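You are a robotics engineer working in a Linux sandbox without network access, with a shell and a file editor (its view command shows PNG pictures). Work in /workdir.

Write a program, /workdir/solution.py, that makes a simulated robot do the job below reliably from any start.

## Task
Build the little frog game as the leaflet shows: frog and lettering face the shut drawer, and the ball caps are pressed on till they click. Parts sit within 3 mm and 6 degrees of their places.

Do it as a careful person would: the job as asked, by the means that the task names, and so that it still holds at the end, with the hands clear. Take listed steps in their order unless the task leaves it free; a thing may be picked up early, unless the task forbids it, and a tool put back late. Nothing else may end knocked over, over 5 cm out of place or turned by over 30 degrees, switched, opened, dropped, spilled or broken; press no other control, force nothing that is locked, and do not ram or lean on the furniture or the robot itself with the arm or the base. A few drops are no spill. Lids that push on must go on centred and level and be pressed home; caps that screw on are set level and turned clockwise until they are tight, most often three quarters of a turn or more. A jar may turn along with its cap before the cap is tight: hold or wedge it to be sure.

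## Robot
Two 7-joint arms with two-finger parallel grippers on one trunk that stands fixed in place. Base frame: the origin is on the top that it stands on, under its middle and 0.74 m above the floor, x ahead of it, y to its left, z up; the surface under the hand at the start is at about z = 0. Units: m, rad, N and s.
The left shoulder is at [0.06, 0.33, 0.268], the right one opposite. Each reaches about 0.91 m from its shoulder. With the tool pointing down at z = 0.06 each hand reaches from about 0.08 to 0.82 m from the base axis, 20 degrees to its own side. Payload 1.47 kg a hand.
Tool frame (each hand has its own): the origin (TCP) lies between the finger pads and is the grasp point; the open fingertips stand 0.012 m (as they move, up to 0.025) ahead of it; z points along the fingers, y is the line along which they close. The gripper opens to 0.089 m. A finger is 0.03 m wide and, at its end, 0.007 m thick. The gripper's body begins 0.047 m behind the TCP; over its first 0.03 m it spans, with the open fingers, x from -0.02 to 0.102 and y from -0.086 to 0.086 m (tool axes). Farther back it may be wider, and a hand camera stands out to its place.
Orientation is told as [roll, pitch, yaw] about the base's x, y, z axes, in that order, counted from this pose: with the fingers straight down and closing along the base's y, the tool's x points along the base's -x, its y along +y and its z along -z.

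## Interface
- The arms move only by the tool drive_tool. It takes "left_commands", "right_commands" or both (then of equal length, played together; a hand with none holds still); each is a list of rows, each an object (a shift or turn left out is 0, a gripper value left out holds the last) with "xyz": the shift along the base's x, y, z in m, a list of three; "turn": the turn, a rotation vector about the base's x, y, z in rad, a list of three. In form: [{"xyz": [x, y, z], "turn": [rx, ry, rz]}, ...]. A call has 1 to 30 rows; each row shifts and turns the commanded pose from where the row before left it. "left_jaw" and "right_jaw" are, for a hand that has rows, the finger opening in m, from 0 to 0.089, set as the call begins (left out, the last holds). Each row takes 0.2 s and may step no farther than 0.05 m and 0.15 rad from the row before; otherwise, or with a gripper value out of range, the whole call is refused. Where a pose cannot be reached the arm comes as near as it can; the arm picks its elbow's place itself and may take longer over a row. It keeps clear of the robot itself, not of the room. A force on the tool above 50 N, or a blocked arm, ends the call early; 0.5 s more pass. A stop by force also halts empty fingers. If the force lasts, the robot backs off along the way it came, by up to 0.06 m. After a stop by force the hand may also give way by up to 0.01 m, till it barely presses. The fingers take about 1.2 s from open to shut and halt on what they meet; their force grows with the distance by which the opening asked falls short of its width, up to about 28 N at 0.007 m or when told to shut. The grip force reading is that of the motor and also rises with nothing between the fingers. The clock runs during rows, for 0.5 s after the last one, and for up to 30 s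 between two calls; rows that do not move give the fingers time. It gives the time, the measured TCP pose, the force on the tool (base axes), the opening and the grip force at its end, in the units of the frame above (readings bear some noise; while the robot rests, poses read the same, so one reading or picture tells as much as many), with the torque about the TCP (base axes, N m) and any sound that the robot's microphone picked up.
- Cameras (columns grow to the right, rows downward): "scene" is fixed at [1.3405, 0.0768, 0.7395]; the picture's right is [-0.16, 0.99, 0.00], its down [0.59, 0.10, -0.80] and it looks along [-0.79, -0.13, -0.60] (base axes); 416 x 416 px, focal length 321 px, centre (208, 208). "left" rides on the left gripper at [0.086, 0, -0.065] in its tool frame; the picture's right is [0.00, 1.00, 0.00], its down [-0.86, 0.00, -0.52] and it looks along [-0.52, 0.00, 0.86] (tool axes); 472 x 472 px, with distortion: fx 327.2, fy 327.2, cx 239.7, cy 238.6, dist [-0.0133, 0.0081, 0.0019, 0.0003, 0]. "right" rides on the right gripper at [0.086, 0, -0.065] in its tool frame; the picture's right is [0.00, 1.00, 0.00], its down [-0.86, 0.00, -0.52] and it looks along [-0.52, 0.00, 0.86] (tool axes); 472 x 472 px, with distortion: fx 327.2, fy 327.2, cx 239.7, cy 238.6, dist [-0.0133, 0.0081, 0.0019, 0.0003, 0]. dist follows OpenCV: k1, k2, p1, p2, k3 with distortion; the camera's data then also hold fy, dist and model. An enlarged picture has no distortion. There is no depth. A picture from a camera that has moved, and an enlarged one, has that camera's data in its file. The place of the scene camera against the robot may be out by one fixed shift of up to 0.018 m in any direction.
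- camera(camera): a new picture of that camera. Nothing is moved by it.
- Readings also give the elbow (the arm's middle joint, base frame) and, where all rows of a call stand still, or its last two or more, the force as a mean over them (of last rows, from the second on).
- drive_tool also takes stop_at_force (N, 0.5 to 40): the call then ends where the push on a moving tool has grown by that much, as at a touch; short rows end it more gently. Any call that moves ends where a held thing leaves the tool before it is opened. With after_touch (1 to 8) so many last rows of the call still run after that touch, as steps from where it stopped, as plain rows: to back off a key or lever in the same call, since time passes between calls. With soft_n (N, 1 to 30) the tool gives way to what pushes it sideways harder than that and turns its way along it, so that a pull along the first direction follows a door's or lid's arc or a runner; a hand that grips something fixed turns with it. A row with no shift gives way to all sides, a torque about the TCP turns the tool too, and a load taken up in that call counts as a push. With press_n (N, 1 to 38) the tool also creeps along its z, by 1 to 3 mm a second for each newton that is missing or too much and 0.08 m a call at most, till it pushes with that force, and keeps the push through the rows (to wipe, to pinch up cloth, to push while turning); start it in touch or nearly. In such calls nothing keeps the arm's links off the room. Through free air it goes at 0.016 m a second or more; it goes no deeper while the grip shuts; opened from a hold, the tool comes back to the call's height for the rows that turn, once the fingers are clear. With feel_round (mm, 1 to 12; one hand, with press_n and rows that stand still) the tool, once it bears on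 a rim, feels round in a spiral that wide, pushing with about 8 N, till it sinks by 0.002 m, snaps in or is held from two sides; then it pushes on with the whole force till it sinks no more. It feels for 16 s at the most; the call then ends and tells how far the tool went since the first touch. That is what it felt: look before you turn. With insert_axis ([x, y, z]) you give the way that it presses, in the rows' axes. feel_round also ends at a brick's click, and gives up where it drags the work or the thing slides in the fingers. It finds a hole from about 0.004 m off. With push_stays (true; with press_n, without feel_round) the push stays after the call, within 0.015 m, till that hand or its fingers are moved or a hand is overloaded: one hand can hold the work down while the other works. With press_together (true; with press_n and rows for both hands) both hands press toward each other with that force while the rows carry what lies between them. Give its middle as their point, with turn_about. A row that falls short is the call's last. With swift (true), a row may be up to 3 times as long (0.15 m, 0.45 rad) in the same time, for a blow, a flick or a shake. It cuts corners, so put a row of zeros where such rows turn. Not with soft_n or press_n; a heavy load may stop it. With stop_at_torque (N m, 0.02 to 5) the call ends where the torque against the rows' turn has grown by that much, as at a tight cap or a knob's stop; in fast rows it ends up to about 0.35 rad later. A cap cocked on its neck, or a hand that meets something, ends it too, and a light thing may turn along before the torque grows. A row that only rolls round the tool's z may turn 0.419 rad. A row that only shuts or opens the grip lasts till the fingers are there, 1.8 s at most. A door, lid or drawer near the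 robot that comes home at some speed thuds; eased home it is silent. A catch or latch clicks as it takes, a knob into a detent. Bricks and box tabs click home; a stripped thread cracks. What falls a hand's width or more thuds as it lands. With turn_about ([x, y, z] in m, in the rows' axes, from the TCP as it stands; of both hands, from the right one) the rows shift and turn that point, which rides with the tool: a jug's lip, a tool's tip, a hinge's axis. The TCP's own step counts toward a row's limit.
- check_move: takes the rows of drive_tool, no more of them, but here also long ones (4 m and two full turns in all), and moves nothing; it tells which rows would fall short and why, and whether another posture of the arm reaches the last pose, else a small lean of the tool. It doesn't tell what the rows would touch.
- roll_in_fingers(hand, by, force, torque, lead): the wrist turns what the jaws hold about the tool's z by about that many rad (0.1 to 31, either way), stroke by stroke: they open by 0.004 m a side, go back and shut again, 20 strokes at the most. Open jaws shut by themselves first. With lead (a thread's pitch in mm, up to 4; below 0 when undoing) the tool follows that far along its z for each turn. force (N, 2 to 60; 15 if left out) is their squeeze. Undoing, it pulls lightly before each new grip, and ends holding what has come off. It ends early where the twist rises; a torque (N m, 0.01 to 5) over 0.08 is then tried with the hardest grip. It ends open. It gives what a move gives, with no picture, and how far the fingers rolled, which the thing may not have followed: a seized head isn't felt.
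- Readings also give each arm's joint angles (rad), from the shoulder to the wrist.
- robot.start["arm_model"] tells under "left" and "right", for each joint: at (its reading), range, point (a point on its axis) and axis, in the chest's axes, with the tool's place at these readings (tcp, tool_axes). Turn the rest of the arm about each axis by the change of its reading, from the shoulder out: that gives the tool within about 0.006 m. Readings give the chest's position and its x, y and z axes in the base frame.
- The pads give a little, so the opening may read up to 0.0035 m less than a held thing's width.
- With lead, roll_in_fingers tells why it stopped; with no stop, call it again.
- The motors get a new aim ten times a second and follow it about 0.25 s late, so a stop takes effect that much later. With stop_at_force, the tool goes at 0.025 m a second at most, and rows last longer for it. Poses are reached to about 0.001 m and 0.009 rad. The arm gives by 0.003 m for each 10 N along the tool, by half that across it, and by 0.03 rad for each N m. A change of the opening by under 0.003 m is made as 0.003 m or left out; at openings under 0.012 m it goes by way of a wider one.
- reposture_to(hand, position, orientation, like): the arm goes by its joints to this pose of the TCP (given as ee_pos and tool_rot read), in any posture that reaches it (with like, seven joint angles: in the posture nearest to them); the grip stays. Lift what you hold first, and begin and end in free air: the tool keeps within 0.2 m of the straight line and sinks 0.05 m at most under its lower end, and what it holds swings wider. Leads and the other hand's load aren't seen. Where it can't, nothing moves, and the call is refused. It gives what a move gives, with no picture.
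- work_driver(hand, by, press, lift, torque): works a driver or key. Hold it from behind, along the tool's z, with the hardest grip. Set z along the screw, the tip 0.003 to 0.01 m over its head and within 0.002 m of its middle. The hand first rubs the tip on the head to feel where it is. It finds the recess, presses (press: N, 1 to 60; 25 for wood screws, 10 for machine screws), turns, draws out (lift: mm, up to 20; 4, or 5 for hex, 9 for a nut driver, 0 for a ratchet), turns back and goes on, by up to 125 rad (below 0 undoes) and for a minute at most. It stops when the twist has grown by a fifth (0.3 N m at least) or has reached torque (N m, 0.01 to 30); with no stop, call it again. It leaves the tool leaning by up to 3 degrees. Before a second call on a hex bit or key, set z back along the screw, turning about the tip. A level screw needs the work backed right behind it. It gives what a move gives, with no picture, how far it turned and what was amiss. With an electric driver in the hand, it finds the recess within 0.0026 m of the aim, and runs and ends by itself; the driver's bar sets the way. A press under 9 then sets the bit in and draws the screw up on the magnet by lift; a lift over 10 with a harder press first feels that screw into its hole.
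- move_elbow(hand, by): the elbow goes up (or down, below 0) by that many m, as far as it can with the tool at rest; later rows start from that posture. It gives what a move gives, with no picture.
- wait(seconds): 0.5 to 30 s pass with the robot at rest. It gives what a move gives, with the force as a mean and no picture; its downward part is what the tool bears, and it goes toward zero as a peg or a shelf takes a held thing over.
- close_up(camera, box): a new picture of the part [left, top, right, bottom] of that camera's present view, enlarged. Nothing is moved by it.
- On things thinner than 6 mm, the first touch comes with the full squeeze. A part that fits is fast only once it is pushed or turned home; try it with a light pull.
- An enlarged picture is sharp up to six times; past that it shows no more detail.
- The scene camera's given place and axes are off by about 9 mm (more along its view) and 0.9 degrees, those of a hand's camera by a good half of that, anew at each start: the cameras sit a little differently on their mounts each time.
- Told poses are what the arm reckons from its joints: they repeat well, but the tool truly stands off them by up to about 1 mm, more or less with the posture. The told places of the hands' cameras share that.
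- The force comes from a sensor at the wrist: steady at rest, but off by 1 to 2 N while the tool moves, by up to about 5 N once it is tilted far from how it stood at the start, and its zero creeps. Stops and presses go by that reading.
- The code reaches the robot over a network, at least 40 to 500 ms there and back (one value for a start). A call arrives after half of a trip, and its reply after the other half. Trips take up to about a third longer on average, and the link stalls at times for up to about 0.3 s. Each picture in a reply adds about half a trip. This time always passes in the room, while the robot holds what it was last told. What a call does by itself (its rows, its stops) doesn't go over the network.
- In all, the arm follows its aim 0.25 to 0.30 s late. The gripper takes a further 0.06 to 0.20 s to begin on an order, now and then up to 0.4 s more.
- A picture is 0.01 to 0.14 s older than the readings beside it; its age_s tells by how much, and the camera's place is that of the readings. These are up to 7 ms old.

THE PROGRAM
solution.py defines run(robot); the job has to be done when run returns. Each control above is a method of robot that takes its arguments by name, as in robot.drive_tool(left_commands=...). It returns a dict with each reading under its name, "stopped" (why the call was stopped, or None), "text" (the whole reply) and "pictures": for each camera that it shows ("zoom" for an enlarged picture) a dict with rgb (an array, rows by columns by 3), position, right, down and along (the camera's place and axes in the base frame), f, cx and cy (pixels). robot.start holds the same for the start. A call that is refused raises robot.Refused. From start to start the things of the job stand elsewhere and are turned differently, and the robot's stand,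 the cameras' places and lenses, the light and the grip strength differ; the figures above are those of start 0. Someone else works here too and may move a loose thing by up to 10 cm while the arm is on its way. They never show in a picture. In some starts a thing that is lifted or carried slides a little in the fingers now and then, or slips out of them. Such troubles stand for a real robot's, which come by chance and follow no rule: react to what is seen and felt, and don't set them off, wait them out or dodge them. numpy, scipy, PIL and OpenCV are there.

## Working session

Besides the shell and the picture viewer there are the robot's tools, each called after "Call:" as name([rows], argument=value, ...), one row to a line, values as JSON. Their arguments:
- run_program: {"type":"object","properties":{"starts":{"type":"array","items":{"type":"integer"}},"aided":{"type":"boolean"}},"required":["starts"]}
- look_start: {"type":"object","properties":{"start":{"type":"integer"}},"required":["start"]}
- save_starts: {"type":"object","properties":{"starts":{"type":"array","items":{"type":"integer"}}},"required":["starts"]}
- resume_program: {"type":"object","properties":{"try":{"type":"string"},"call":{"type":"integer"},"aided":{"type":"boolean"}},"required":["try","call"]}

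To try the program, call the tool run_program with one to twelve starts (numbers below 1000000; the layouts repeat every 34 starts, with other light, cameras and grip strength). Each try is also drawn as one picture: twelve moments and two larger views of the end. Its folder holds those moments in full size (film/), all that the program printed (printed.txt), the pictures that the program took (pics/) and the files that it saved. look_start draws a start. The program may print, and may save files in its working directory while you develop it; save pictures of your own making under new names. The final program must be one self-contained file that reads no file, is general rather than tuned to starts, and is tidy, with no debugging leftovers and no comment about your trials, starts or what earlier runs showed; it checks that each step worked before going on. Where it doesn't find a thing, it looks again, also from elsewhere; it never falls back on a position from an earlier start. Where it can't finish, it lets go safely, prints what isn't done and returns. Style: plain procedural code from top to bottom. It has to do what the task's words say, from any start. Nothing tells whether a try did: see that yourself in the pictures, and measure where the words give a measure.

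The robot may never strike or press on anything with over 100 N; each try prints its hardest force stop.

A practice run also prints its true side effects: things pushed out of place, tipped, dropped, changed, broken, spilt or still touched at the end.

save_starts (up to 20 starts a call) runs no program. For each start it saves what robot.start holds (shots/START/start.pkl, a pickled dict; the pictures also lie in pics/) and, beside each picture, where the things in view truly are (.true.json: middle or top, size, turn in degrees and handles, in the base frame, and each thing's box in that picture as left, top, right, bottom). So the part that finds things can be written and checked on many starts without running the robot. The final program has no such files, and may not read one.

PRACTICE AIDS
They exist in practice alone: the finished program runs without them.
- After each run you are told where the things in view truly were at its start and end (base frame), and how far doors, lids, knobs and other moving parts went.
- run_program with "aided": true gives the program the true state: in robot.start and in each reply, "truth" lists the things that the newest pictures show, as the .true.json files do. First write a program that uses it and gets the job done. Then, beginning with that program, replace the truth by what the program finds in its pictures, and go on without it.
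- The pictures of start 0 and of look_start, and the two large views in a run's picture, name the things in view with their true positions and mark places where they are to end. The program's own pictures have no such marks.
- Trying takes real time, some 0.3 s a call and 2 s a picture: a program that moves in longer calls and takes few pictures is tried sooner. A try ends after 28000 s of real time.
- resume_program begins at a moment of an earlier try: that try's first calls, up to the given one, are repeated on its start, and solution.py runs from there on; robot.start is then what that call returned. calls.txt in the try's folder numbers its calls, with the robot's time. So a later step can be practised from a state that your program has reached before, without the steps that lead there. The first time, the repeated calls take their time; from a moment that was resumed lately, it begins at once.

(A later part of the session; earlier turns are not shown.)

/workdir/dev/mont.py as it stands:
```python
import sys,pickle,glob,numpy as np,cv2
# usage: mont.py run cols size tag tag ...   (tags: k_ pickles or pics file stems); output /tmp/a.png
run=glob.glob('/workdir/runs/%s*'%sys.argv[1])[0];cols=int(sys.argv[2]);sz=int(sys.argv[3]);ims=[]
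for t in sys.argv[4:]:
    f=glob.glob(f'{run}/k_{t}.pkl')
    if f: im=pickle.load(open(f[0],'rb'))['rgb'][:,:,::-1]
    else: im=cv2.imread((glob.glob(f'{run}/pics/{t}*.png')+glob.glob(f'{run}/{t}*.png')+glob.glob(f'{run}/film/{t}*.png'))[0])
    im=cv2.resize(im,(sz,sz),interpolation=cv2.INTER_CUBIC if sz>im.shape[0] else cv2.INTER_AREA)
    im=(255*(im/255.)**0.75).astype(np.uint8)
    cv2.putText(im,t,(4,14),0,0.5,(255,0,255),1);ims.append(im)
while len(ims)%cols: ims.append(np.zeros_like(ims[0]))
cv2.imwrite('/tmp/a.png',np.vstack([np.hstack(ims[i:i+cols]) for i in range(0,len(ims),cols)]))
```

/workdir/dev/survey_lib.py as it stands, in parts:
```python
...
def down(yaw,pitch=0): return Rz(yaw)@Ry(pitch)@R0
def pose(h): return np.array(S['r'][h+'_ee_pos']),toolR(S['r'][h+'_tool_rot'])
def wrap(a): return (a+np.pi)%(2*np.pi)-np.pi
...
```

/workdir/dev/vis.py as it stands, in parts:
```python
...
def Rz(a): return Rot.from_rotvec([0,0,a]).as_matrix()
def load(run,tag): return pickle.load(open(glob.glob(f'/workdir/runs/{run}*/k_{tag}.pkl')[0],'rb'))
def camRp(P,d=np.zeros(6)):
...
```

View /tmp/a.png

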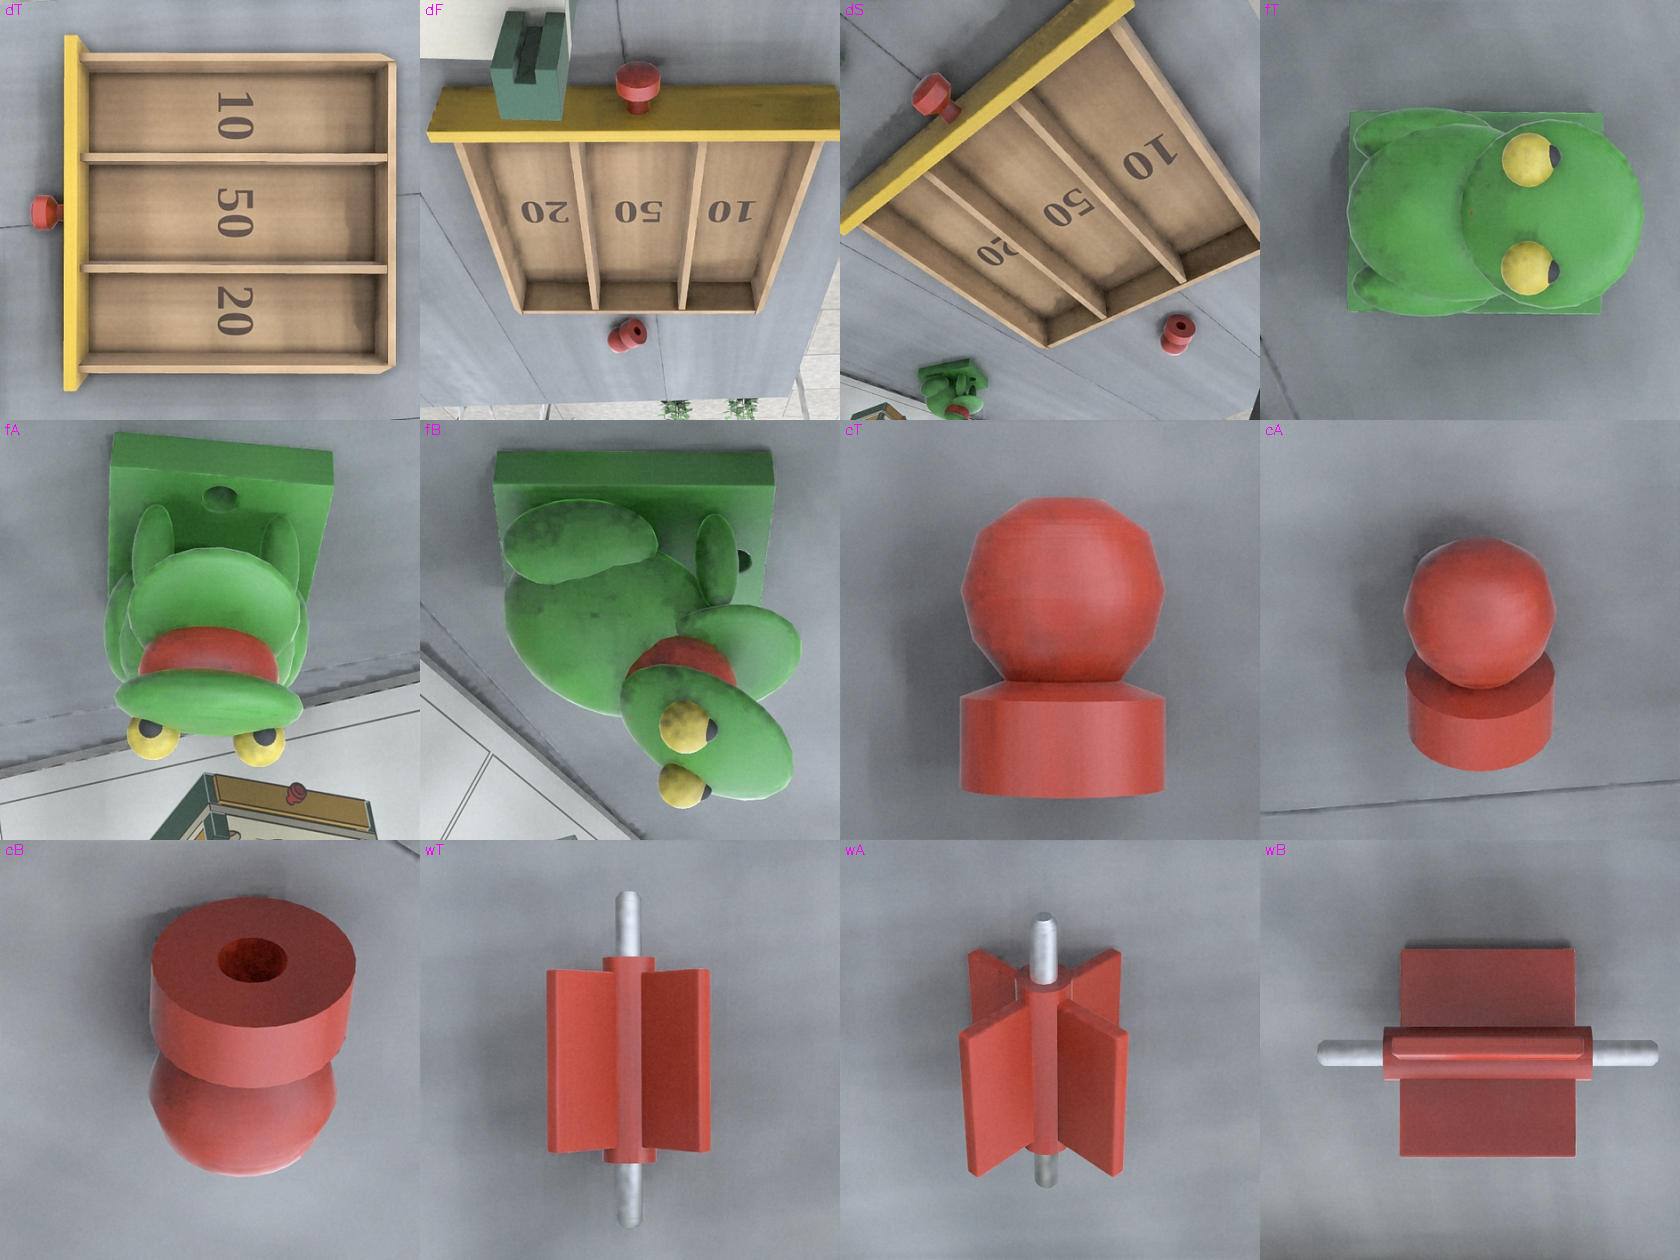

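```bash
cd /workdir
python3 dev/mont.py 009 4 420 pA pAw pB pBw pT pTw pg ph sA sAw sA0 sA1
```

```text
(no output)
```

View /tmp/a.png

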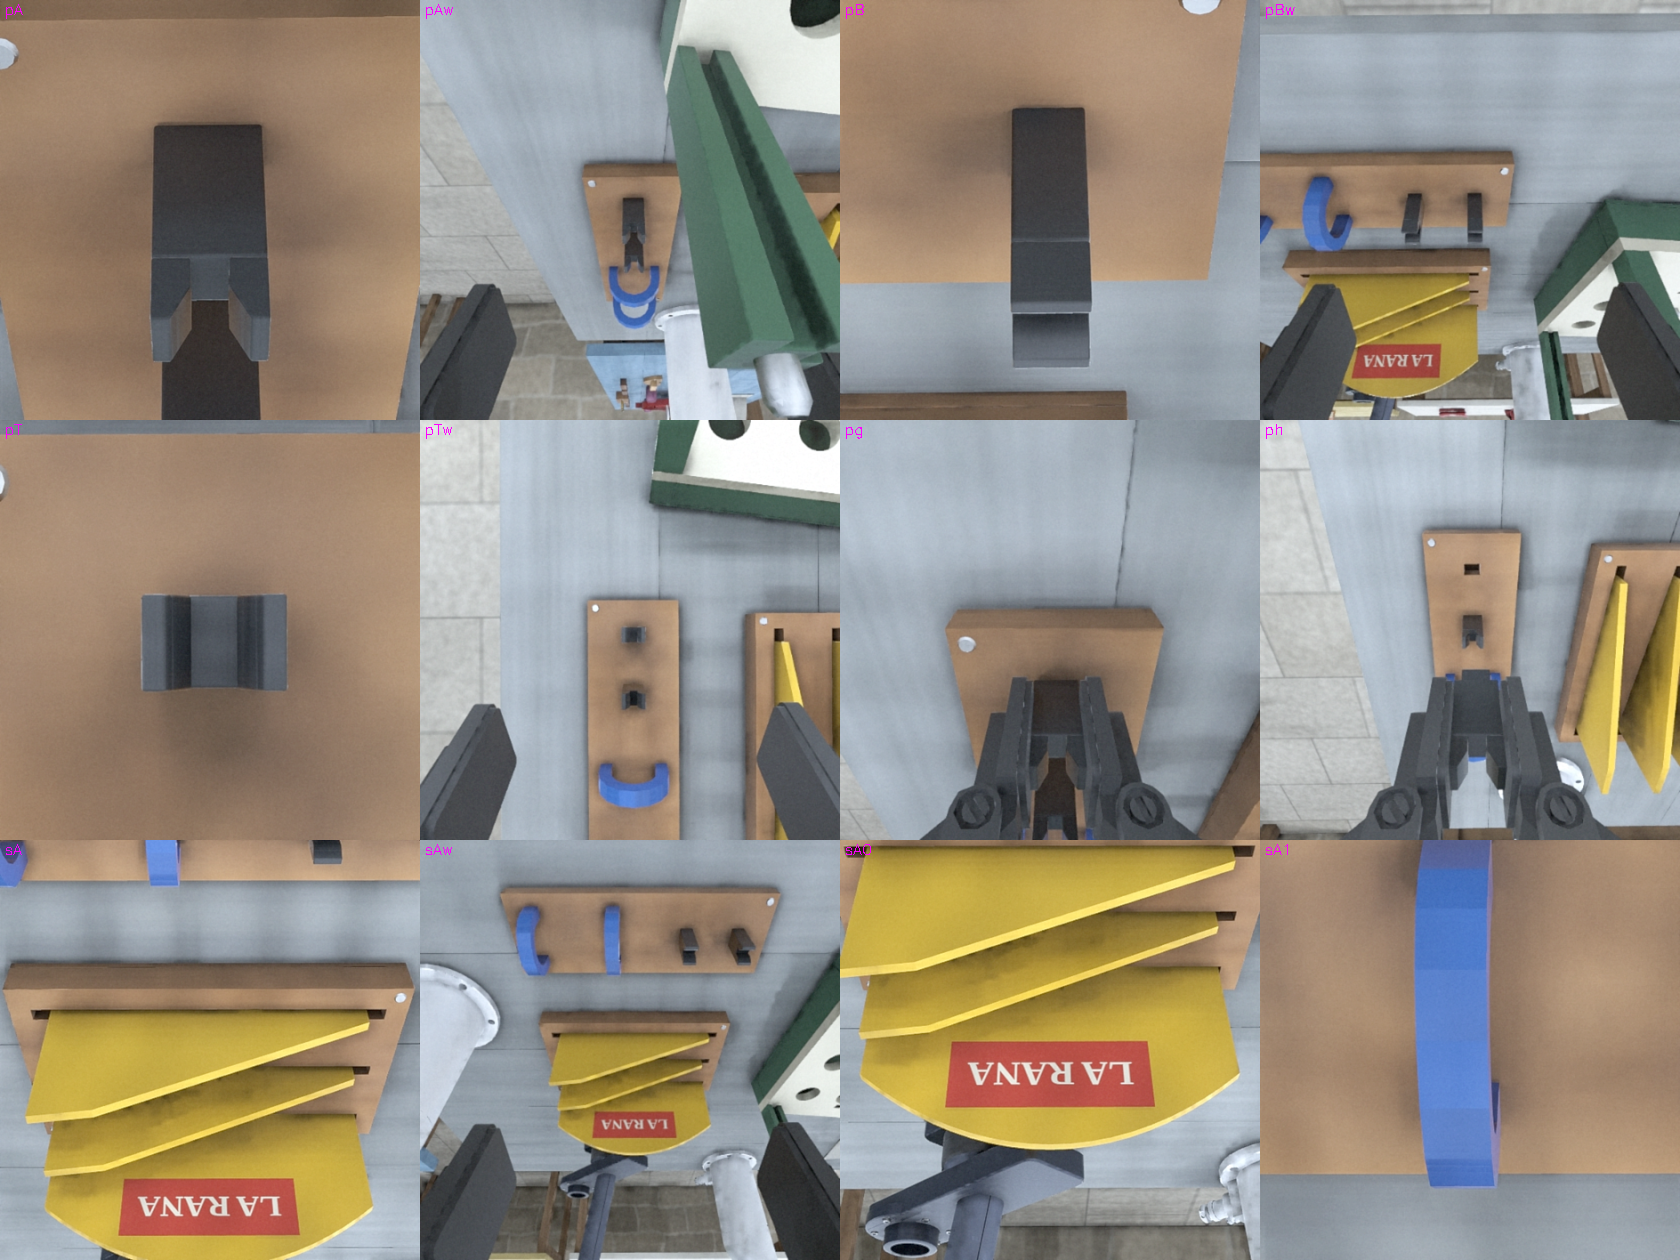

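```bash
cd /workdir; cat > /tmp/c.py <<'E'
import cv2,numpy as np,pickle,json,glob
ims=[]
for cam in('right','left','scene'):
  H=np.zeros((500,500,3));N=np.zeros((500,500))
  for s in range(34):
    st=pickle.load(open(f'shots/{s}/start.pkl','rb'))
    I=cv2.GaussianBlur(st['pictures'][cam]['rgb'].astype(np.float32),(0,0),.8)
    m=np.median(I.reshape(-1,3),0)
    L=np.log(I+4);ch=(L-L.mean(2,keepdims=True)).reshape(-1,3)
    if cam=='scene': ch=(L-L.mean(2,keepdims=True))[200:].reshape(-1,3)
    w=np.median(ch,0)
    for k in range(5): w=np.median(ch[np.linalg.norm(ch-w,axis=1)<.08],0)
    if s<12: print(cam,s,m,np.round(w,2))
    L=L-w;a=L[...,0]-L[...,1];b=L[...,1]-L[...,2]
    g=np.hypot(cv2.Sobel(a,-1,1,0),cv2.Sobel(a,-1,0,1))+np.hypot(cv2.Sobel(b,-1,1,0),cv2.Sobel(b,-1,0,1))
    ok=(g<.5)&(I.max(2)>30)
    x=(250+a[ok]*125).astype(int).clip(0,499);y=(320-b[ok]*125).astype(int).clip(0,499)
    np.add.at(H,(y,x),I[ok][:,::-1]);np.add.at(N,(y,x),1)
  im=(H/np.maximum(N,1)[...,None]);im=im/np.maximum(im.max(2,keepdims=True),1)*255*(np.log1p(N)/4).clip(0,1)[...,None]
  im=im.astype(np.uint8)
  for k in np.arange(-2,2.6,.5):
    cv2.line(im,(int(250+k*125),0),(int(250+k*125),499),(70,70,70) if k else (160,160,160));cv2.line(im,(0,int(320-k*125)),(499,int(320-k*125)),(70,70,70) if k else (160,160,160))
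  ims.append(im)
cv2.imwrite('/tmp/a.png',np.hstack(ims))
P=pickle.load(open(glob.glob('runs/007*/k_c0z.pkl')[0],'rb'));print({k:(v.shape if k=='rgb' else v) for k,v in P.items() if k!='reading'})
for t in ['c0','c0z','c1z','c2z','c3z','c4z','c5z','c0_4']:
    P=pickle.load(open(glob.glob(f'runs/007*/k_{t}.pkl')[0],'rb'));print(t,np.percentile(P['rgb'].reshape(-1,3),85,axis=0),P['f'])
print({k:(v.shape if k=='rgb' else v) for k,v in st['pictures']['scene'].items()})
E
python3 /tmp/c.py
```

```text
right 0 [118.51892  122.566025 127.32909 ] [ 0.02  0.02 -0.03]
right 1 [133.65952 137.9578  140.74744] [-0.04  0.01  0.03]
right 2 [135.36319 139.54852 146.75449] [-0.06 -0.01  0.07]
right 3 [126.24141 125.82243 122.42547] [-0.    0.01 -0.01]
right 4 [129.8773  129.93896 132.034  ] [-0.02 -0.    0.02]
right 5 [107.70182 104.42905  99.75084] [ 0.07  0.01 -0.08]
right 6 [113.14449 109.83205 102.03885] [ 0.04  0.01 -0.05]
right 7 [111.44678  121.206215 124.84169 ] [-0.09  0.02  0.07]
right 8 [113.10938  116.505486 120.182236] [-0.05 -0.    0.05]
right 9 [86.44928 84.64583 83.16234] [ 0.01 -0.   -0.01]
right 10 [105.16356 109.13904 116.29646] [-0.06 -0.01  0.07]
right 11 [115.48471 120.72475 120.69743] [-0.04  0.02  0.02]
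left 0 [130.2926  137.08798 141.8562 ] [-0.01  0.01  0.  ]
left 1 [165.43904 162.42682 148.38123] [ 0.07  0.02 -0.1 ]
left 2 [108.025986 106.72955  107.677704] [ 0.05 -0.01 -0.04]
left 3 [135.93839 140.54652 141.03897] [ 0.02  0.01 -0.04]
left 4 [132.42836 132.68893 135.9234 ] [ 0.03 -0.   -0.03]
left 5 [140.87073 144.45422 143.31796] [ 0.02  0.01 -0.04]
left 6 [126.598236 122.53679  110.327385] [ 0.08  0.03 -0.12]
left 7 [106.227585 107.26611  104.82497 ] [ 0.03  0.01 -0.04]
left 8 [114.3331  115.40514 115.35005] [ 0.04  0.01 -0.05]
left 9 [113.21435 108.49652 101.07123] [ 0.07  0.01 -0.09]
left 10 [124.13153 134.8634  146.6131 ] [-0.05  0.    0.04]
left 11 [115.00735 117.44544 115.6535 ] [ 0.04  0.02 -0.06]
scene 0 [122.555786 127.2276   128.18353 ] [-0.    0.01 -0.01]
scene 1 [145.60919 139.89832 136.3361 ] [ 0.05  0.   -0.06]
scene 2 [149.15663 149.5517  154.37027] [ 0.02 -0.01 -0.01]
scene 3 [135.22675 127.89798 122.57591] [ 0.07  0.01 -0.08]
scene 4 [140.44016 140.90137 143.48907] [ 0.02 -0.   -0.02]
scene 5 [117.49386 114.36679 110.05638] [ 0.06  0.01 -0.07]
scene 6 [112.61491  110.48088  100.455666] [ 0.07  0.03 -0.1 ]
scene 7 [126.227646 126.55315  121.287476] [-0.01  0.01  0.01]
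scene 8 [114.4923   119.635864 124.685135] [-0.08 -0.    0.08]
scene 9 [106.87938 106.13406 101.25128] [ 0.04  0.02 -0.06]
scene 10 [122.70482 126.05917 134.34006] [-0.01 -0.01  0.02]
scene 11 [125.29338 125.1616  122.82372] [-0.03  0.01  0.03]
{'position': array([ 0.4152, -0.0923,  0.4795]), 'right': array([0.786 , 0.6183, 0.003 ]), 'down': array([ 0.6183, -0.786 ,  0.0042]), 'along': array([ 0.005 , -0.0015, -1.    ]), 'f': 635.2, 'cx': 239.3, 'cy': 237.7, 'age_s': 0.036, 'rgb': (472, 472, 3), 'hand': 'right'}
c0 [145. 144. 142.] 327.2
c0z [194. 195. 184.] 635.2
c1z [221. 222. 209.] 635.4
c2z [199. 199. 188.] 635.2
c3z [199. 199. 188.] 635.2
c4z [200. 201. 189.] 635.4
c5z [224. 224. 212.] 636.1
c0_4 [206. 207. 195.] 1977.9
{'position': array([0.5173, 0.8191, 0.6697]), 'right': array([-0.9933,  0.1156,  0.    ]), 'down': array([ 0.0646,  0.5554, -0.829 ]), 'along': array([-0.0958, -0.8235, -0.5592]), 'f': 412.1, 'cx': 208.0, 'cy': 208.0, 'age_s': 0.106, 'rgb': (416, 416, 3)}
```

View /tmp/a.png

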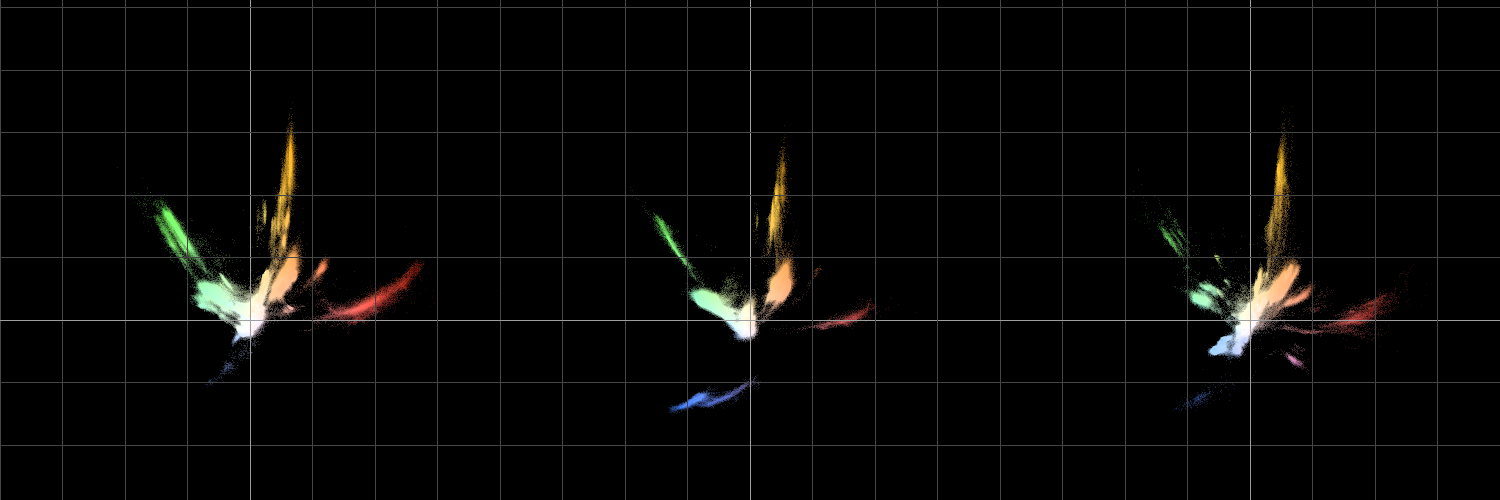

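```bash
mkdir -p /workdir/src; cd /workdir; cat > src/10_geometry.py <<'E'
"""Builds the little frog game in the order of its leaflet.

Every part is known by a model made of convex pieces. It is found by matching
that model to the colours and edges in the pictures, taken with a grasp that
fits both where it lies and where it goes, measured again in the hand, put in
by feel and then checked in its place. The right arm does the work.

Lengths are in mm, angles in rad, and poses are 4 x 4 matrices.
"""
import itertools

import cv2
import numpy as np
from numpy.linalg import inv, norm
from scipy import ndimage, optimize, spatial
from scipy.spatial.transform import Rotation

PI = np.pi
DEG = PI / 180
X_AXIS, Y_AXIS, Z_AXIS = np.eye(3)


# ---------------------------------------------------------------- geometry

def shift(x=0.0, y=0.0, z=0.0):
    pose = np.eye(4)
    pose[:3, 3] = x, y, z
    return pose


def spin(vector):
    pose = np.eye(4)
    pose[:3, :3] = cv2.Rodrigues(np.asarray(vector, float))[0]
    return pose


def frame(axes, place):
    pose = shift(*place)
    pose[:3, :3] = Rotation.from_matrix(axes).as_matrix()
    return pose


def twist(six):
    return shift(*six[:3]) @ spin(six[3:])


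def flat(x, y, yaw, z=0.0):
    return shift(x, y, z) @ spin(yaw * Z_AXIS)


def carry(pose, points):
    return np.asarray(points, float) @ pose[:3, :3].T + pose[:3, 3]


def turn_between(first, second):
    """The rotation vector, in base axes, that turns one pose into the other."""
    return Rotation.from_matrix(second[:3, :3] @ first[:3, :3].T).as_rotvec()


def yaw_of(pose):
    return np.arctan2(pose[1, 0], pose[0, 0])


def unit(vectors):
    return vectors / (norm(vectors, axis=-1, keepdims=True) + 1e-12)


def ramp(values, low, high):
    return np.clip((values - low) / (high - low), 0, 1)


def solid(colour, points):
    points = np.asarray(points, float)
    hull = spatial.ConvexHull(points)
    middle = points.mean(0)
    return dict(colour=colour, corners=points, faces=hull.simplices, middle=middle,
                planes=np.unique(hull.equations.round(6), axis=0),
                radius=norm(points - middle, axis=1).max())


def box(colour, xs, ys, zs, pose=np.eye(4)):
    return solid(colour, carry(pose, list(itertools.product(xs, ys, zs))))


def slab(colour, outline, half):
    """An outline in x and z, as thick along y as twice half."""
    return solid(colour, [(x, y, z) for x, z in outline for y in (-half, half)])


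def lathe(colour, profile, pose=np.eye(4), sides=24):
    angles = np.arange(sides) * 2 * PI / sides
    return solid(colour, carry(pose, [(r * np.cos(a), r * np.sin(a), z) for r, z in profile for a in angles]))


def egg(colour, middle, radii, tilt=0.0):
    profile = [(np.sin(a), np.cos(a)) for a in np.linspace(0.15, PI - 0.15, 9)]
    return lathe(colour, profile, shift(*middle) @ spin(tilt * X_AXIS) @ np.diag([*radii, 1]), 18)


def skin(pieces, spacing=4.0):
    """Points all over the surface of the pieces."""
    points = [piece['corners'] for piece in pieces]
    for piece in pieces:
        for a, b, c in piece['corners'][piece['faces']]:
            count = int(max(norm(b - a), norm(c - a), norm(c - b)) / spacing) + 1
            i, j = np.triu_indices(count + 1)
            points.append(a + np.outer(i, b - a) / count + np.outer(j - i, c - a) / count)
    points = np.vstack(points)
    return points[np.unique(np.round(points / spacing * 1.3), axis=0, return_index=True)[1]]
E
cat > src/20_models.py <<'E'


# ---------------------------------------------------------------- the parts

DECK = 58.0
SHORT_TOP, TALL_TOP, PIN_TOP = 90.0, 165.0, 177.0
SIDES = (-1, 1)
ALONG_X, ALONG_Y = spin(PI / 2 * Y_AXIS), spin(PI / 2 * X_AXIS)


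def case_pieces():
    """Origin on the table under the middle; the opening faces -y."""
    pieces = [box('green', (-120, 120), (-110, 110), (0, 5)),
              box('green', (-120, 120), (100, 110), (5, DECK - 12))]
    pieces += [box('green', (s * 100, s * 120), (-110, 110), (5, DECK - 12)) for s in SIDES]
    pieces += [box('cream', (-120, 120), (-110, 110), (DECK - 12, DECK))]
    pieces += [lathe('hole', [(16, DECK), (16, DECK + 0.02)], shift(x, y)) for x in (-68, 0, 68) for y in (-64, 2, 64)]
    sockets = [(x + s * 23.5, 2, 4.2, 4.6) for x in (-68, 68) for s in SIDES] + [(s * 26, -64, 4.6, 6.6) for s in SIDES]
    pieces += [box('hole', (x - w, x + w), (y - d, y + d), (DECK, DECK + 0.02)) for x, y, w, d in sockets]
    for s in SIDES:
        pieces += [box('green', (s * 98, s * 120), (-110, -88), (DECK, SHORT_TOP)),
                   box('green', (s * 98, s * 120), (88, 110), (DECK, TALL_TOP)),
                   lathe('steel', [(4, TALL_TOP), (4, PIN_TOP - 3), (2.6, PIN_TOP)], shift(s * 109, 99)),
                   lathe('steel', [(3, DECK), (3, DECK + 6), (1.8, DECK + 8)], shift(0, 2 + s * 22))]
    return pieces


def drawer_pieces():
    """Origin at the bottom, in the middle of the front plate's back; the knob faces -y."""
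    pieces = [solid('wood', [(s * x, y, z) for s in SIDES for x, y in ((97.5, 0), (97.5, 184), (92.5, 194)) for z in (0, 4)]),
              box('wood', (-92.5, 92.5), (189, 194), (4, 33))]
    for s in SIDES:
        pieces += [solid('wood', [(s * x, y, z) for x, y in ((92.5, 0), (97.5, 0), (97.5, 184), (92.5, 194)) for z in (4, 33)]),
                   box('wood', (s * 31.5, s * 36.5), (0, 189), (4, 33))]
    knob = shift(0, -8, 18.5) @ ALONG_Y
    return pieces + [box('yellow', (-108, 108), (-8, 0), (0, 37)),
                     lathe('red', [(5, 0), (5, 10)], knob),
                     lathe('red', [(5, 10), (11, 14), (11, 21), (7, 25)], knob)]


def frog_pieces():
    """Origin under the middle of its plate; it faces -y."""
    pieces = [box('frog', (-23, 23), (-29, 29), (0, 10)), egg('frog', (0, 6, 27), (18.5, 23, 17), -0.5)]
    for s in SIDES:
        pieces += [egg('frog', (s * 16, 12, 16), (7, 16, 8)), egg('frog', (s * 12, -17, 19), (3.7, 4, 12))]
    pieces += [egg('frog', (0, -19, 38), (17, 16, 4), 0.1), egg('red', (0, -10, 45), (13, 11, 7)),
               egg('frog', (0, -15, 53), (17.5, 19, 5), -0.4)]
    return pieces + [egg('yellow', (s * 10.5, -11, 61), (5, 5, 5)) for s in SIDES]


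def peg(colour, x, half_x, half_y):
    return solid(colour, [(x + i * (half_x - cut), j * (half_y - cut), z)
                          for i in SIDES for j in SIDES for cut, z in ((0, 0), (0, -8), (2, -10))])


def bridge_pieces():
    """Origin between its shoulders."""
    ring = [[(r * np.cos(a), 17 + r * np.sin(a)) for r in (19, 29)] for a in np.linspace(0, PI, 9)]
    return ([peg('blue', s * 23.5, 3.6, 4) for s in SIDES]
            + [box('blue', (s * 19, s * 29), (-6, 6), (0, 17)) for s in SIDES]
            + [slab('blue', first + second, 6) for first, second in zip(ring, ring[1:])])


def post_pieces():
    """Origin at its shoulder; the notch runs along x."""
    prongs = [solid('black', [(x, s * y, z) for x in (-6, 6) for y, z in ((3, 27), (9, 27), (9, 40), (6, 40), (3, 33))])
              for s in SIDES]
    return [peg('black', 0, 4, 6), box('black', (-6, 6), (-9, 9), (0, 27))] + prongs


def wheel_pieces():
    """Origin in its middle; the axle runs along x."""
    return ([lathe('steel', [(1.5, -31), (2.4, -29), (2.4, 29), (1.5, 31)], ALONG_X), lathe('red', [(5, -19), (5, 19)], ALONG_X)]
            + [box('red', (-16, 16), (-19, 19), (-1.4, 1.4), spin(s * PI / 4 * X_AXIS)) for s in SIDES])


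def cap_pieces():
    """Origin under the middle of its foot."""
    return [lathe('red', [(12.5, 0), (12.5, 11), (7, 13)]),
            lathe('red', [(7, 13), (11, 18), (12.5, 24), (10.5, 31), (4, 35)])]


def back_pieces():
    """Origin in the middle of the bottom edge; the lettering faces -y."""
    arc = [(x, 132 - 147.3 + np.sqrt(147.3 ** 2 - x * x)) for x in np.linspace(-103, 103, 17)]
    return [slab('yellow', [(-103, 0), (103, 0)] + arc, 3), box('red', (-55, 55), (-3.2, -3), (72, 112))]


def side_pieces():
    """Origin in the middle of the bottom edge; the tall end is at +x."""
    return [slab('yellow', [(-93, 0), (93, 0), (93, 98), (60, 94), (-93, 26)], 3)]


def hand_boxes(width):
    """Low and high corners of boxes that cover the gripper, in the tool's frame; the pads come first."""
    half, tip = width / 2, finger_tip(width)
    fingers = [(16, 7, 38.5, 0), (9, 14, 40, 8.5), (14, 17, 50, 39), (8, 28, 60, 45), (8, 48, 90, 58)]
    boxes = [((-x, x), (s * half, s * (half + y)), (tip - far, tip - near)) for x, y, far, near in fingers for s in SIDES]
    boxes += [((-24, 24), (-52, 52), (-100, -46)), ((-37, 37), (-52, 52), (-160, -100)), ((-46, 46), (-46, 46), (-230, -160)),
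              ((-58, -24), (-16, 16), (-122, -78)), ((24, 112), (-16, 16), (-104, -78)), ((72, 112), (-16, 16), (-78, -62))]
    return np.sort(np.array(boxes, float), axis=2).transpose(2, 0, 1)


def finger_tip(width):
    """How far the finger tips stand ahead of the tool's origin at this opening."""
    return np.sqrt(55 ** 2 - (width / 2 - 9) ** 2) - 30


def hand_body(pose, width):
    low, high = hand_boxes(width)
    return dict(pose=pose, pieces=[box('hand', *zip(a, b)) for a, b in zip(low[:10], high[:10])]
                + [box('hand', (-24, 24), (-52, 52), (-160, -46))])


PIECES = {'case': case_pieces(), 'drawer': drawer_pieces(), 'frog': frog_pieces(), 'bridge': bridge_pieces(),
          'post': post_pieces(), 'wheel': wheel_pieces(), 'cap': cap_pieces(), 'back': back_pieces(), 'side': side_pieces()}


def body_of(kind, pose):
    return dict(kind=kind, pose=pose, pieces=PIECES[kind])


def corners_of(body):
    return carry(body['pose'], np.vstack([piece['corners'] for piece in body['pieces']]))


def extent(body):
    """The middle of a body and the radius of a ball round it."""
    corners = corners_of(body)
    middle = (corners.min(0) + corners.max(0)) / 2
    return middle, norm(corners - middle, axis=1).max()
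E
cat > src/30_vision.py <<'E'


# ---------------------------------------------------------------- seeing

MOUNT = {'right': np.eye(4), 'scene': np.eye(4)}  # where each camera truly is, seen from its told place
GREY = {}  # how a plain grey looks in each camera


def told_eye(picture):
    axes = np.array([picture['right'], picture['down'], picture['along']]).T
    return frame(axes, 1000 * np.asarray(picture['position']))


def common_grey(rgb):
    logs = np.log(rgb[::3, ::3].reshape(-1, 3) + 4.0)
    tint = logs - logs.mean(1, keepdims=True)
    near = np.ones(len(logs), bool)
    for _ in range(5):
        near = norm(tint - np.median(tint[near], 0), axis=1) < 0.1
    return np.median(tint[near], 0) + np.median(logs[near])


def colour_masks(logs):
    """For each colour of the models, how much each pixel looks like it, from 0 to 1."""
    warm, lemon, light = logs[..., 0] - logs[..., 1], logs[..., 1] - logs[..., 2], logs.max(2)
    masks = dict(red=ramp(warm - 0.6 * np.maximum(lemon, 0), 0.27, 0.5),
                 yellow=ramp(lemon - abs(warm - 0.2), 0.42, 0.66),
                 frog=ramp(np.minimum(-1.4 * warm, lemon), 0.26, 0.44),
                 blue=ramp(-lemon, 0.25, 0.45))
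    plain = 1 - np.max(list(masks.values()), 0)
    masks['wood'] = plain * ramp(np.minimum(warm, lemon), 0.07, 0.19)
    masks['green'] = plain * ramp(np.minimum(-warm, lemon + 0.15), 0.08, 0.2)
    plain = plain - masks['wood'] - masks['green']
    masks['hole'] = ramp(-light, -0.55, 0.55)
    masks['cream'] = plain * ramp(light, -0.3, 0.5)
    masks['black'] = (1 - masks['green']) * np.minimum(1, plain + masks['wood'] * 0.5) * ramp(-light, 0.15, 0.75)
    return {colour: mask.astype(np.float32) for colour, mask in masks.items()}


def view_of(picture, camera, hand):
    rgb = cv2.GaussianBlur(picture['rgb'].astype(np.float32), (0, 0), 0.8)
    return dict(camera=camera, told=told_eye(picture), f=picture['f'], hand=hand, rgb=rgb, size=len(rgb),
                centre=np.array([picture['cx'], picture['cy']]) - 0.5,
                masks=colour_masks(np.log(rgb + 4) - GREY[camera]))


def eye_of(view):
    return view['told'] @ MOUNT[view['camera']]


def project(view, points, eye=None):
    seen = carry(inv(eye_of(view) if eye is None else eye), points)
    return view['centre'] + view['f'] * seen[..., :2] / np.maximum(seen[..., 2:], 1)


def rays(view, pixels):
    eye = eye_of(view)
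    return eye[:3, 3], unit(np.c_[(pixels - view['centre']) / view['f'], np.ones(len(pixels))] @ eye[:3, :3].T)


def on_level(origin, directions, height):
    return origin + directions * ((height - origin[2]) / np.minimum(directions[:, 2], -1e-3))[:, None]


def first_hits(origin, directions, bodies):
    """For each ray, how far it goes and the number of the piece that it meets (-1 for none)."""
    reach, which = np.full(len(directions), np.inf), np.full(len(directions), -1)
    number = 0
    for body in bodies:
        start, ways = carry(inv(body['pose']), origin), directions @ body['pose'][:3, :3]
        for piece in body['pieces']:
            offset = piece['middle'] - start
            near = np.flatnonzero(offset @ offset - np.maximum(ways @ offset, 0) ** 2 < piece['radius'] ** 2)
            if len(near):
                slopes = ways[near] @ piece['planes'][:, :3].T + 1e-12
                steps = -(piece['planes'][:, :3] @ start + piece['planes'][:, 3]) / slopes
                enter = np.where(slopes < 0, steps, -np.inf).max(1)
                hit = (enter > 0) & (enter < np.where(slopes > 0, steps, np.inf).min(1)) & (enter < reach[near])
                reach[near[hit]], which[near[hit]] = enter[hit], number
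            number += 1
    return reach, which


def colours_of(bodies):
    return np.array([piece['colour'] for body in bodies for piece in body['pieces']] + [''])


def rim_of(view, body, piece, spacing):
    """Points on the outline of one piece as the camera sees it, with their outward normals in the picture."""
    pixels = project(view, carry(body['pose'], piece['corners']))
    ring = cv2.convexHull(pixels.astype(np.float32), returnPoints=False)[:, 0]
    ring = np.r_[ring, ring[0]]
    sides = np.diff(pixels[ring], axis=0)
    marks = np.r_[0, np.cumsum(norm(sides, axis=1) + 1e-9)]
    places = np.linspace(0, marks[-1], int(np.clip(marks[-1] / spacing, 8, 400)), endpoint=False) + marks[-1] / 997
    side = np.minimum(np.searchsorted(marks, places) - 1, len(sides) - 1)
    share = ((places - marks[side]) / np.diff(marks)[side])[:, None]
    points = piece['corners'][ring[side]] * (1 - share) + piece['corners'][ring[side + 1]] * share
    return points, unit(sides[side, ::-1] * [1, -1])


def outline(view, body, others):
    """The points of a body that the view should show as a change of colour."""
    span = np.ptp(project(view, corners_of(body)), axis=0).max()
    spacing = np.clip(span / 45, 1.5, 9)
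    eye = eye_of(view)
    parts = [(number, *rim_of(view, body, piece, spacing)) for number, piece in enumerate(body['pieces'])
             if piece['colour'] in view['masks'] and carry(inv(eye) @ body['pose'], piece['corners'])[:, 2].min() > 5]
    if not parts:
        return np.zeros((0, 3)), np.zeros((0, 2)), np.zeros(0, str)
    numbers = np.concatenate([np.full(len(points), number) for number, points, _ in parts])
    points, normals = (np.vstack([part[k] for part in parts]) for k in (1, 2))
    places = carry(body['pose'], points)
    pixels = project(view, places)
    bodies = [body, view['hand']] + others
    colours = colours_of(bodies)
    inner = first_hits(*rays(view, pixels - 1.5 * normals), bodies)[1]
    reach, outer = first_hits(*rays(view, pixels + 2.5 * normals), bodies)
    own, beside = colours[numbers], colours[outer]
    good = (inner == numbers) & (beside != own) & (pixels.min(1) > 4) & (pixels.max(1) < view['size'] - 5)
    good &= (reach > norm(places - eye[:3, 3], axis=1) - 12) | ((outer < len(body['pieces'])) & (outer >= 0))
    good &= ~((own == 'black') & np.isin(beside, ('hand', 'hole', 'green')))
    wall = ((project(view, places - 12 * Z_AXIS) - pixels) * normals).sum(1)
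    good &= (own != 'hole') | (wall > 0) | (wall < -14)
    return points[good], normals[good], own[good]


def sample(image, pixels):
    pixels = pixels.astype(np.float32)
    return cv2.remap(image, pixels[..., 0], pixels[..., 1], cv2.INTER_LINEAR, borderMode=cv2.BORDER_REPLICATE)


def match_edges(view, body, others, reach):
    """Looks across the outline, up to reach mm to each side, for the edges that belong to it."""
    points, normals, colours = outline(view, body, others)
    if len(points) == 0:
        return None
    places = carry(body['pose'], points)
    pixels = project(view, places)
    grain = carry(inv(eye_of(view)), places)[:, 2] / view['f']
    half = int(np.clip(reach / np.median(grain), 2, 150)) + 3
    steps = np.arange(-half, half + 1.0)
    line = pixels[:, None] + steps[:, None] * normals[:, None]
    rgb, mask = sample(view['rgb'], line), np.zeros(line.shape[:2])
    for colour in set(colours):
        mask[colours == colour] = sample(view['masks'][colour], line[colours == colour])
    slope = norm(rgb[:, 2:] - rgb[:, :-2], axis=2)[:, 1:-1]
    fall = np.maximum(mask[:, :-4] - mask[:, 4:], 0)
    merit = np.sqrt(slope) * fall * (1 - 0.5 * abs(steps[2:-2]) / half)
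    rows, best = np.arange(len(points)), merit[:, 1:-1].argmax(1) + 1
    found = fall[rows, best] > 0.15
    best = np.clip(best + np.array([slope[rows, best + k] for k in (-1, 0, 1)]).argmax(0) - 1, 1, slope.shape[1] - 2)
    before, peak, after = (slope[rows, best + k] for k in (-1, 0, 1))
    offset = steps[2:-2][best] + np.clip(0.5 * (before - after) / np.minimum(before - 2 * peak + after, -1e-6), -1, 1)
    return dict(view=view, points=points[found], normals=normals[found], grain=grain[found], total=len(points),
                pixels=(pixels + offset[:, None] * normals)[found])


def misses(match, pose, eye=None):
    """How far, in mm, each found edge lies outside the outline of a body at this pose."""
    pixels = project(match['view'], carry(pose, match['points']), eye)
    return ((match['pixels'] - pixels) * match['normals']).sum(1) * match['grain']


def robust_step(errors, slopes, scales, priors):
    """Least squares that plays down outliers, with every unknown drawn toward zero by its prior."""
    values = np.zeros(len(priors))
    for widen in (4, 2, 1, 1, 1):
        weights = 1 / (1 + ((errors + slopes @ values) / (scales * widen)) ** 2) ** 2 / scales ** 2
        values = np.linalg.solve(slopes.T @ (slopes * weights[:, None]) + np.diag(1 / np.square(priors)),
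                                 -slopes.T @ (errors * weights))
    return values


def fit(body, views, others, reach, leeway, axes=None, slack=0.0):
    """Moves a body onto its edges in the views.

    leeway tells how freely it may shift along and turn about each of the axes (those of the base if none
    are given), and slack how far each view as a whole may be off. The result carries the share of the
    outline that was found in place, as its score.
    """
    body = dict(body, score=0.0, matches=[])
    pivot = frame(np.eye(3) if axes is None else axes[:3, :3], extent(body)[0])
    start, six = inv(pivot) @ body['pose'], np.zeros(6)
    nudges = np.array([0.1] * 3 + [0.001] * 3)
    for band in np.geomspace(reach, 0.8, 3 + int(np.log2(reach))):
        matches = [match_edges(view, body, others, band) for view in views]
        matches = [match for match in matches if match and len(match['points']) > 5]
        if not matches:
            return dict(body, matches=[])
        errors, slopes, scales = [], [], []
        for k, match in enumerate(matches):
            error = misses(match, body['pose'])
            slope = np.zeros((len(error), 6 + 3 * len(matches)))
            for i, nudge in enumerate(np.diag(nudges)):
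                slope[:, i] = (misses(match, pivot @ twist(six + nudge) @ start) - error) / nudges[i]
            slope[:, 6 + 3 * k:9 + 3 * k] = np.c_[match['normals'], match['grain']]
            errors.append(error - slope[:, :6] @ six)
            slopes.append(slope)
            scales.append(np.maximum(match['grain'] * 1.2, band / 3))
        priors = np.r_[leeway, [slack + 1e-3, slack + 1e-3, 0.5] * len(matches)]
        errors, slopes, scales = np.concatenate(errors), np.vstack(slopes), np.concatenate(scales)
        now = np.r_[six, np.zeros(3 * len(matches))]
        values = robust_step(errors, slopes, scales, priors, now)
        six = values[:6]
        body['pose'] = pivot @ twist(six) @ start
    close = abs(errors + slopes @ values) < np.maximum(2 * scales, 0.6)
    return dict(body, matches=matches, score=close.sum() / (sum(match['total'] for match in matches) + 5))
E
python3 - <<'E'
s=open('/workdir/src/30_vision.py').read()
s=s.replace('''def robust_step(errors, slopes, scales, priors):
    """Least squares that plays down outliers, with every unknown drawn toward zero by its prior."""
    values = np.zeros(len(priors))
''','''def robust_step(errors, slopes, scales, priors, values):
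    """Least squares that plays down outliers, with every unknown drawn toward zero by its prior."""
''')
open('/workdir/src/30_vision.py','w').write(s)
E
cat > dev/off.py <<'E'
"""offline helpers: exec src into this namespace"""
import glob,pickle,sys,time,json
for _f in sorted(glob.glob('/workdir/src/[0-9]*.py')): exec(compile(open(_f).read(),_f,'exec'))
np.set_printoptions(precision=2,suppress=True,linewidth=170)
def kload(run,tag):
    P=pickle.load(open(glob.glob(f'/workdir/runs/{run}*/k_{tag}.pkl')[0],'rb'));h=P['hand'];r=P['reading']
    hh=h if h!='scene' else 'right'
    T=frame(Rotation.from_euler('xyz',r[hh+'_tool_rot']).as_matrix()@np.diag([-1.,1,-1]),1000*np.array(r[hh+'_ee_pos']))
    if h not in GREY: GREY[h]=common_grey(pickle.load(open('/workdir/shots/0/start.pkl','rb'))['pictures'][h]['rgb']);MOUNT.setdefault(h,np.eye(4))
    return view_of(P,h,hand_body(T,r[hh+'_width']*1000))
def draw(view,bodies,others=[],size=520,txt='',found=True):
    k=size/view['size'];im=cv2.resize((255*(view['rgb'][:,:,::-1]/255)**.75).astype(np.uint8),(size,size),interpolation=cv2.INTER_CUBIC)
    for b in bodies:
        p,n,c=outline(view,b,[o for o in others+bodies if o is not b])
        for q in (project(view,carry(b['pose'],p))+.5)*k-.5: cv2.circle(im,tuple((q*16).astype(int)),20,(255,0,255),-1,cv2.LINE_AA,4)
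        for m in b.get('matches',[]):
            if m['view'] is view and found:
                for q in (m['pixels']+.5)*k-.5: cv2.circle(im,tuple((q*16).astype(int)),12,(255,255,0),-1,cv2.LINE_AA,4)
    cv2.putText(im,txt,(4,14),0,.5,(0,255,255),1);return im
def sheet(ims,cols,f='/tmp/a.png'):
    h=max(i.shape[0] for i in ims);w=max(i.shape[1] for i in ims)
    ims=[np.pad(i,((0,h-i.shape[0]),(0,w-i.shape[1]),(0,0))) for i in ims]
    while len(ims)%cols: ims.append(np.zeros_like(ims[0]))
    cv2.imwrite(f,np.vstack([np.hstack(ims[i:i+cols]) for i in range(0,len(ims),cols)]))
def six(T): return np.r_[T[:3,3],Rotation.from_matrix(T[:3,:3]).as_rotvec()/DEG]
E
cat > /tmp/t.py <<'E'
exec(open('/workdir/dev/off.py').read())
tags=['c0z','c1z','c2z','c3z','c4z','c5z','c6z','fz']
V=[kload('007',t) for t in tags];B=[]
for v in V:
    t=time.time();b=fit(body_of('case',flat(416,-94,38*DEG)),[v],[],12,[20,20,20,.05,.05,.2]);B.append(b)
    print(six(b['pose']),round(b['score'],2),round(time.time()-t,2))
sheet([draw(v,[b],size=420,txt=t) for v,b,t in zip(V,B,tags)],4)
M=[b['matches'][0] for b in B[:7]]
for zfree in(0,1):
  def res(x): 
    T=flat(x[0],x[1],x[2],x[9]*zfree);return np.concatenate([misses(m,T,m['view']['told']@twist(x[3:9])) for m in M])
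  r=optimize.least_squares(res,[416,-94,38*DEG,0,0,0,0,0,0,0],loss='cauchy',f_scale=.3,x_scale=[1,1,.01,1,1,1,.01,.01,.01,1]);print(r.x*[1,1,1/DEG,1,1,1,1e3,1e3,1e3,1],np.median(abs(r.fun)))
E
python3 /tmp/t.py
```

```text
[420.66 -93.24   6.61  -0.23  -0.34  37.82] 0.94 0.05
[414.22 -97.03   6.38  -0.27   0.18  37.8 ] 0.95 0.04
[410.08 -90.88   6.44   0.29   0.36  37.77] 0.94 0.04
[412.5  -93.02   7.15   0.43   0.52  37.95] 0.93 0.05
[416.82 -95.06   7.28  -0.36   0.23  37.93] 0.93 0.05
[417.66 -89.97   7.2   -0.09  -0.39  37.96] 0.92 0.05
[418.14 -93.63   7.28  -0.28  -0.14  37.9 ] 0.92 0.04
[415.38 -95.81   7.07   0.3    0.49  38.09] 0.95 0.04
[415.32 -91.91  37.32  -0.53  -0.63   6.06   7.66  -6.04   7.97   0.  ] 0.23436606790877554
[415.33 -91.93  37.38  -0.58  -0.43   5.72   7.97  -5.92   6.83   0.35] 0.2317626300631707
```

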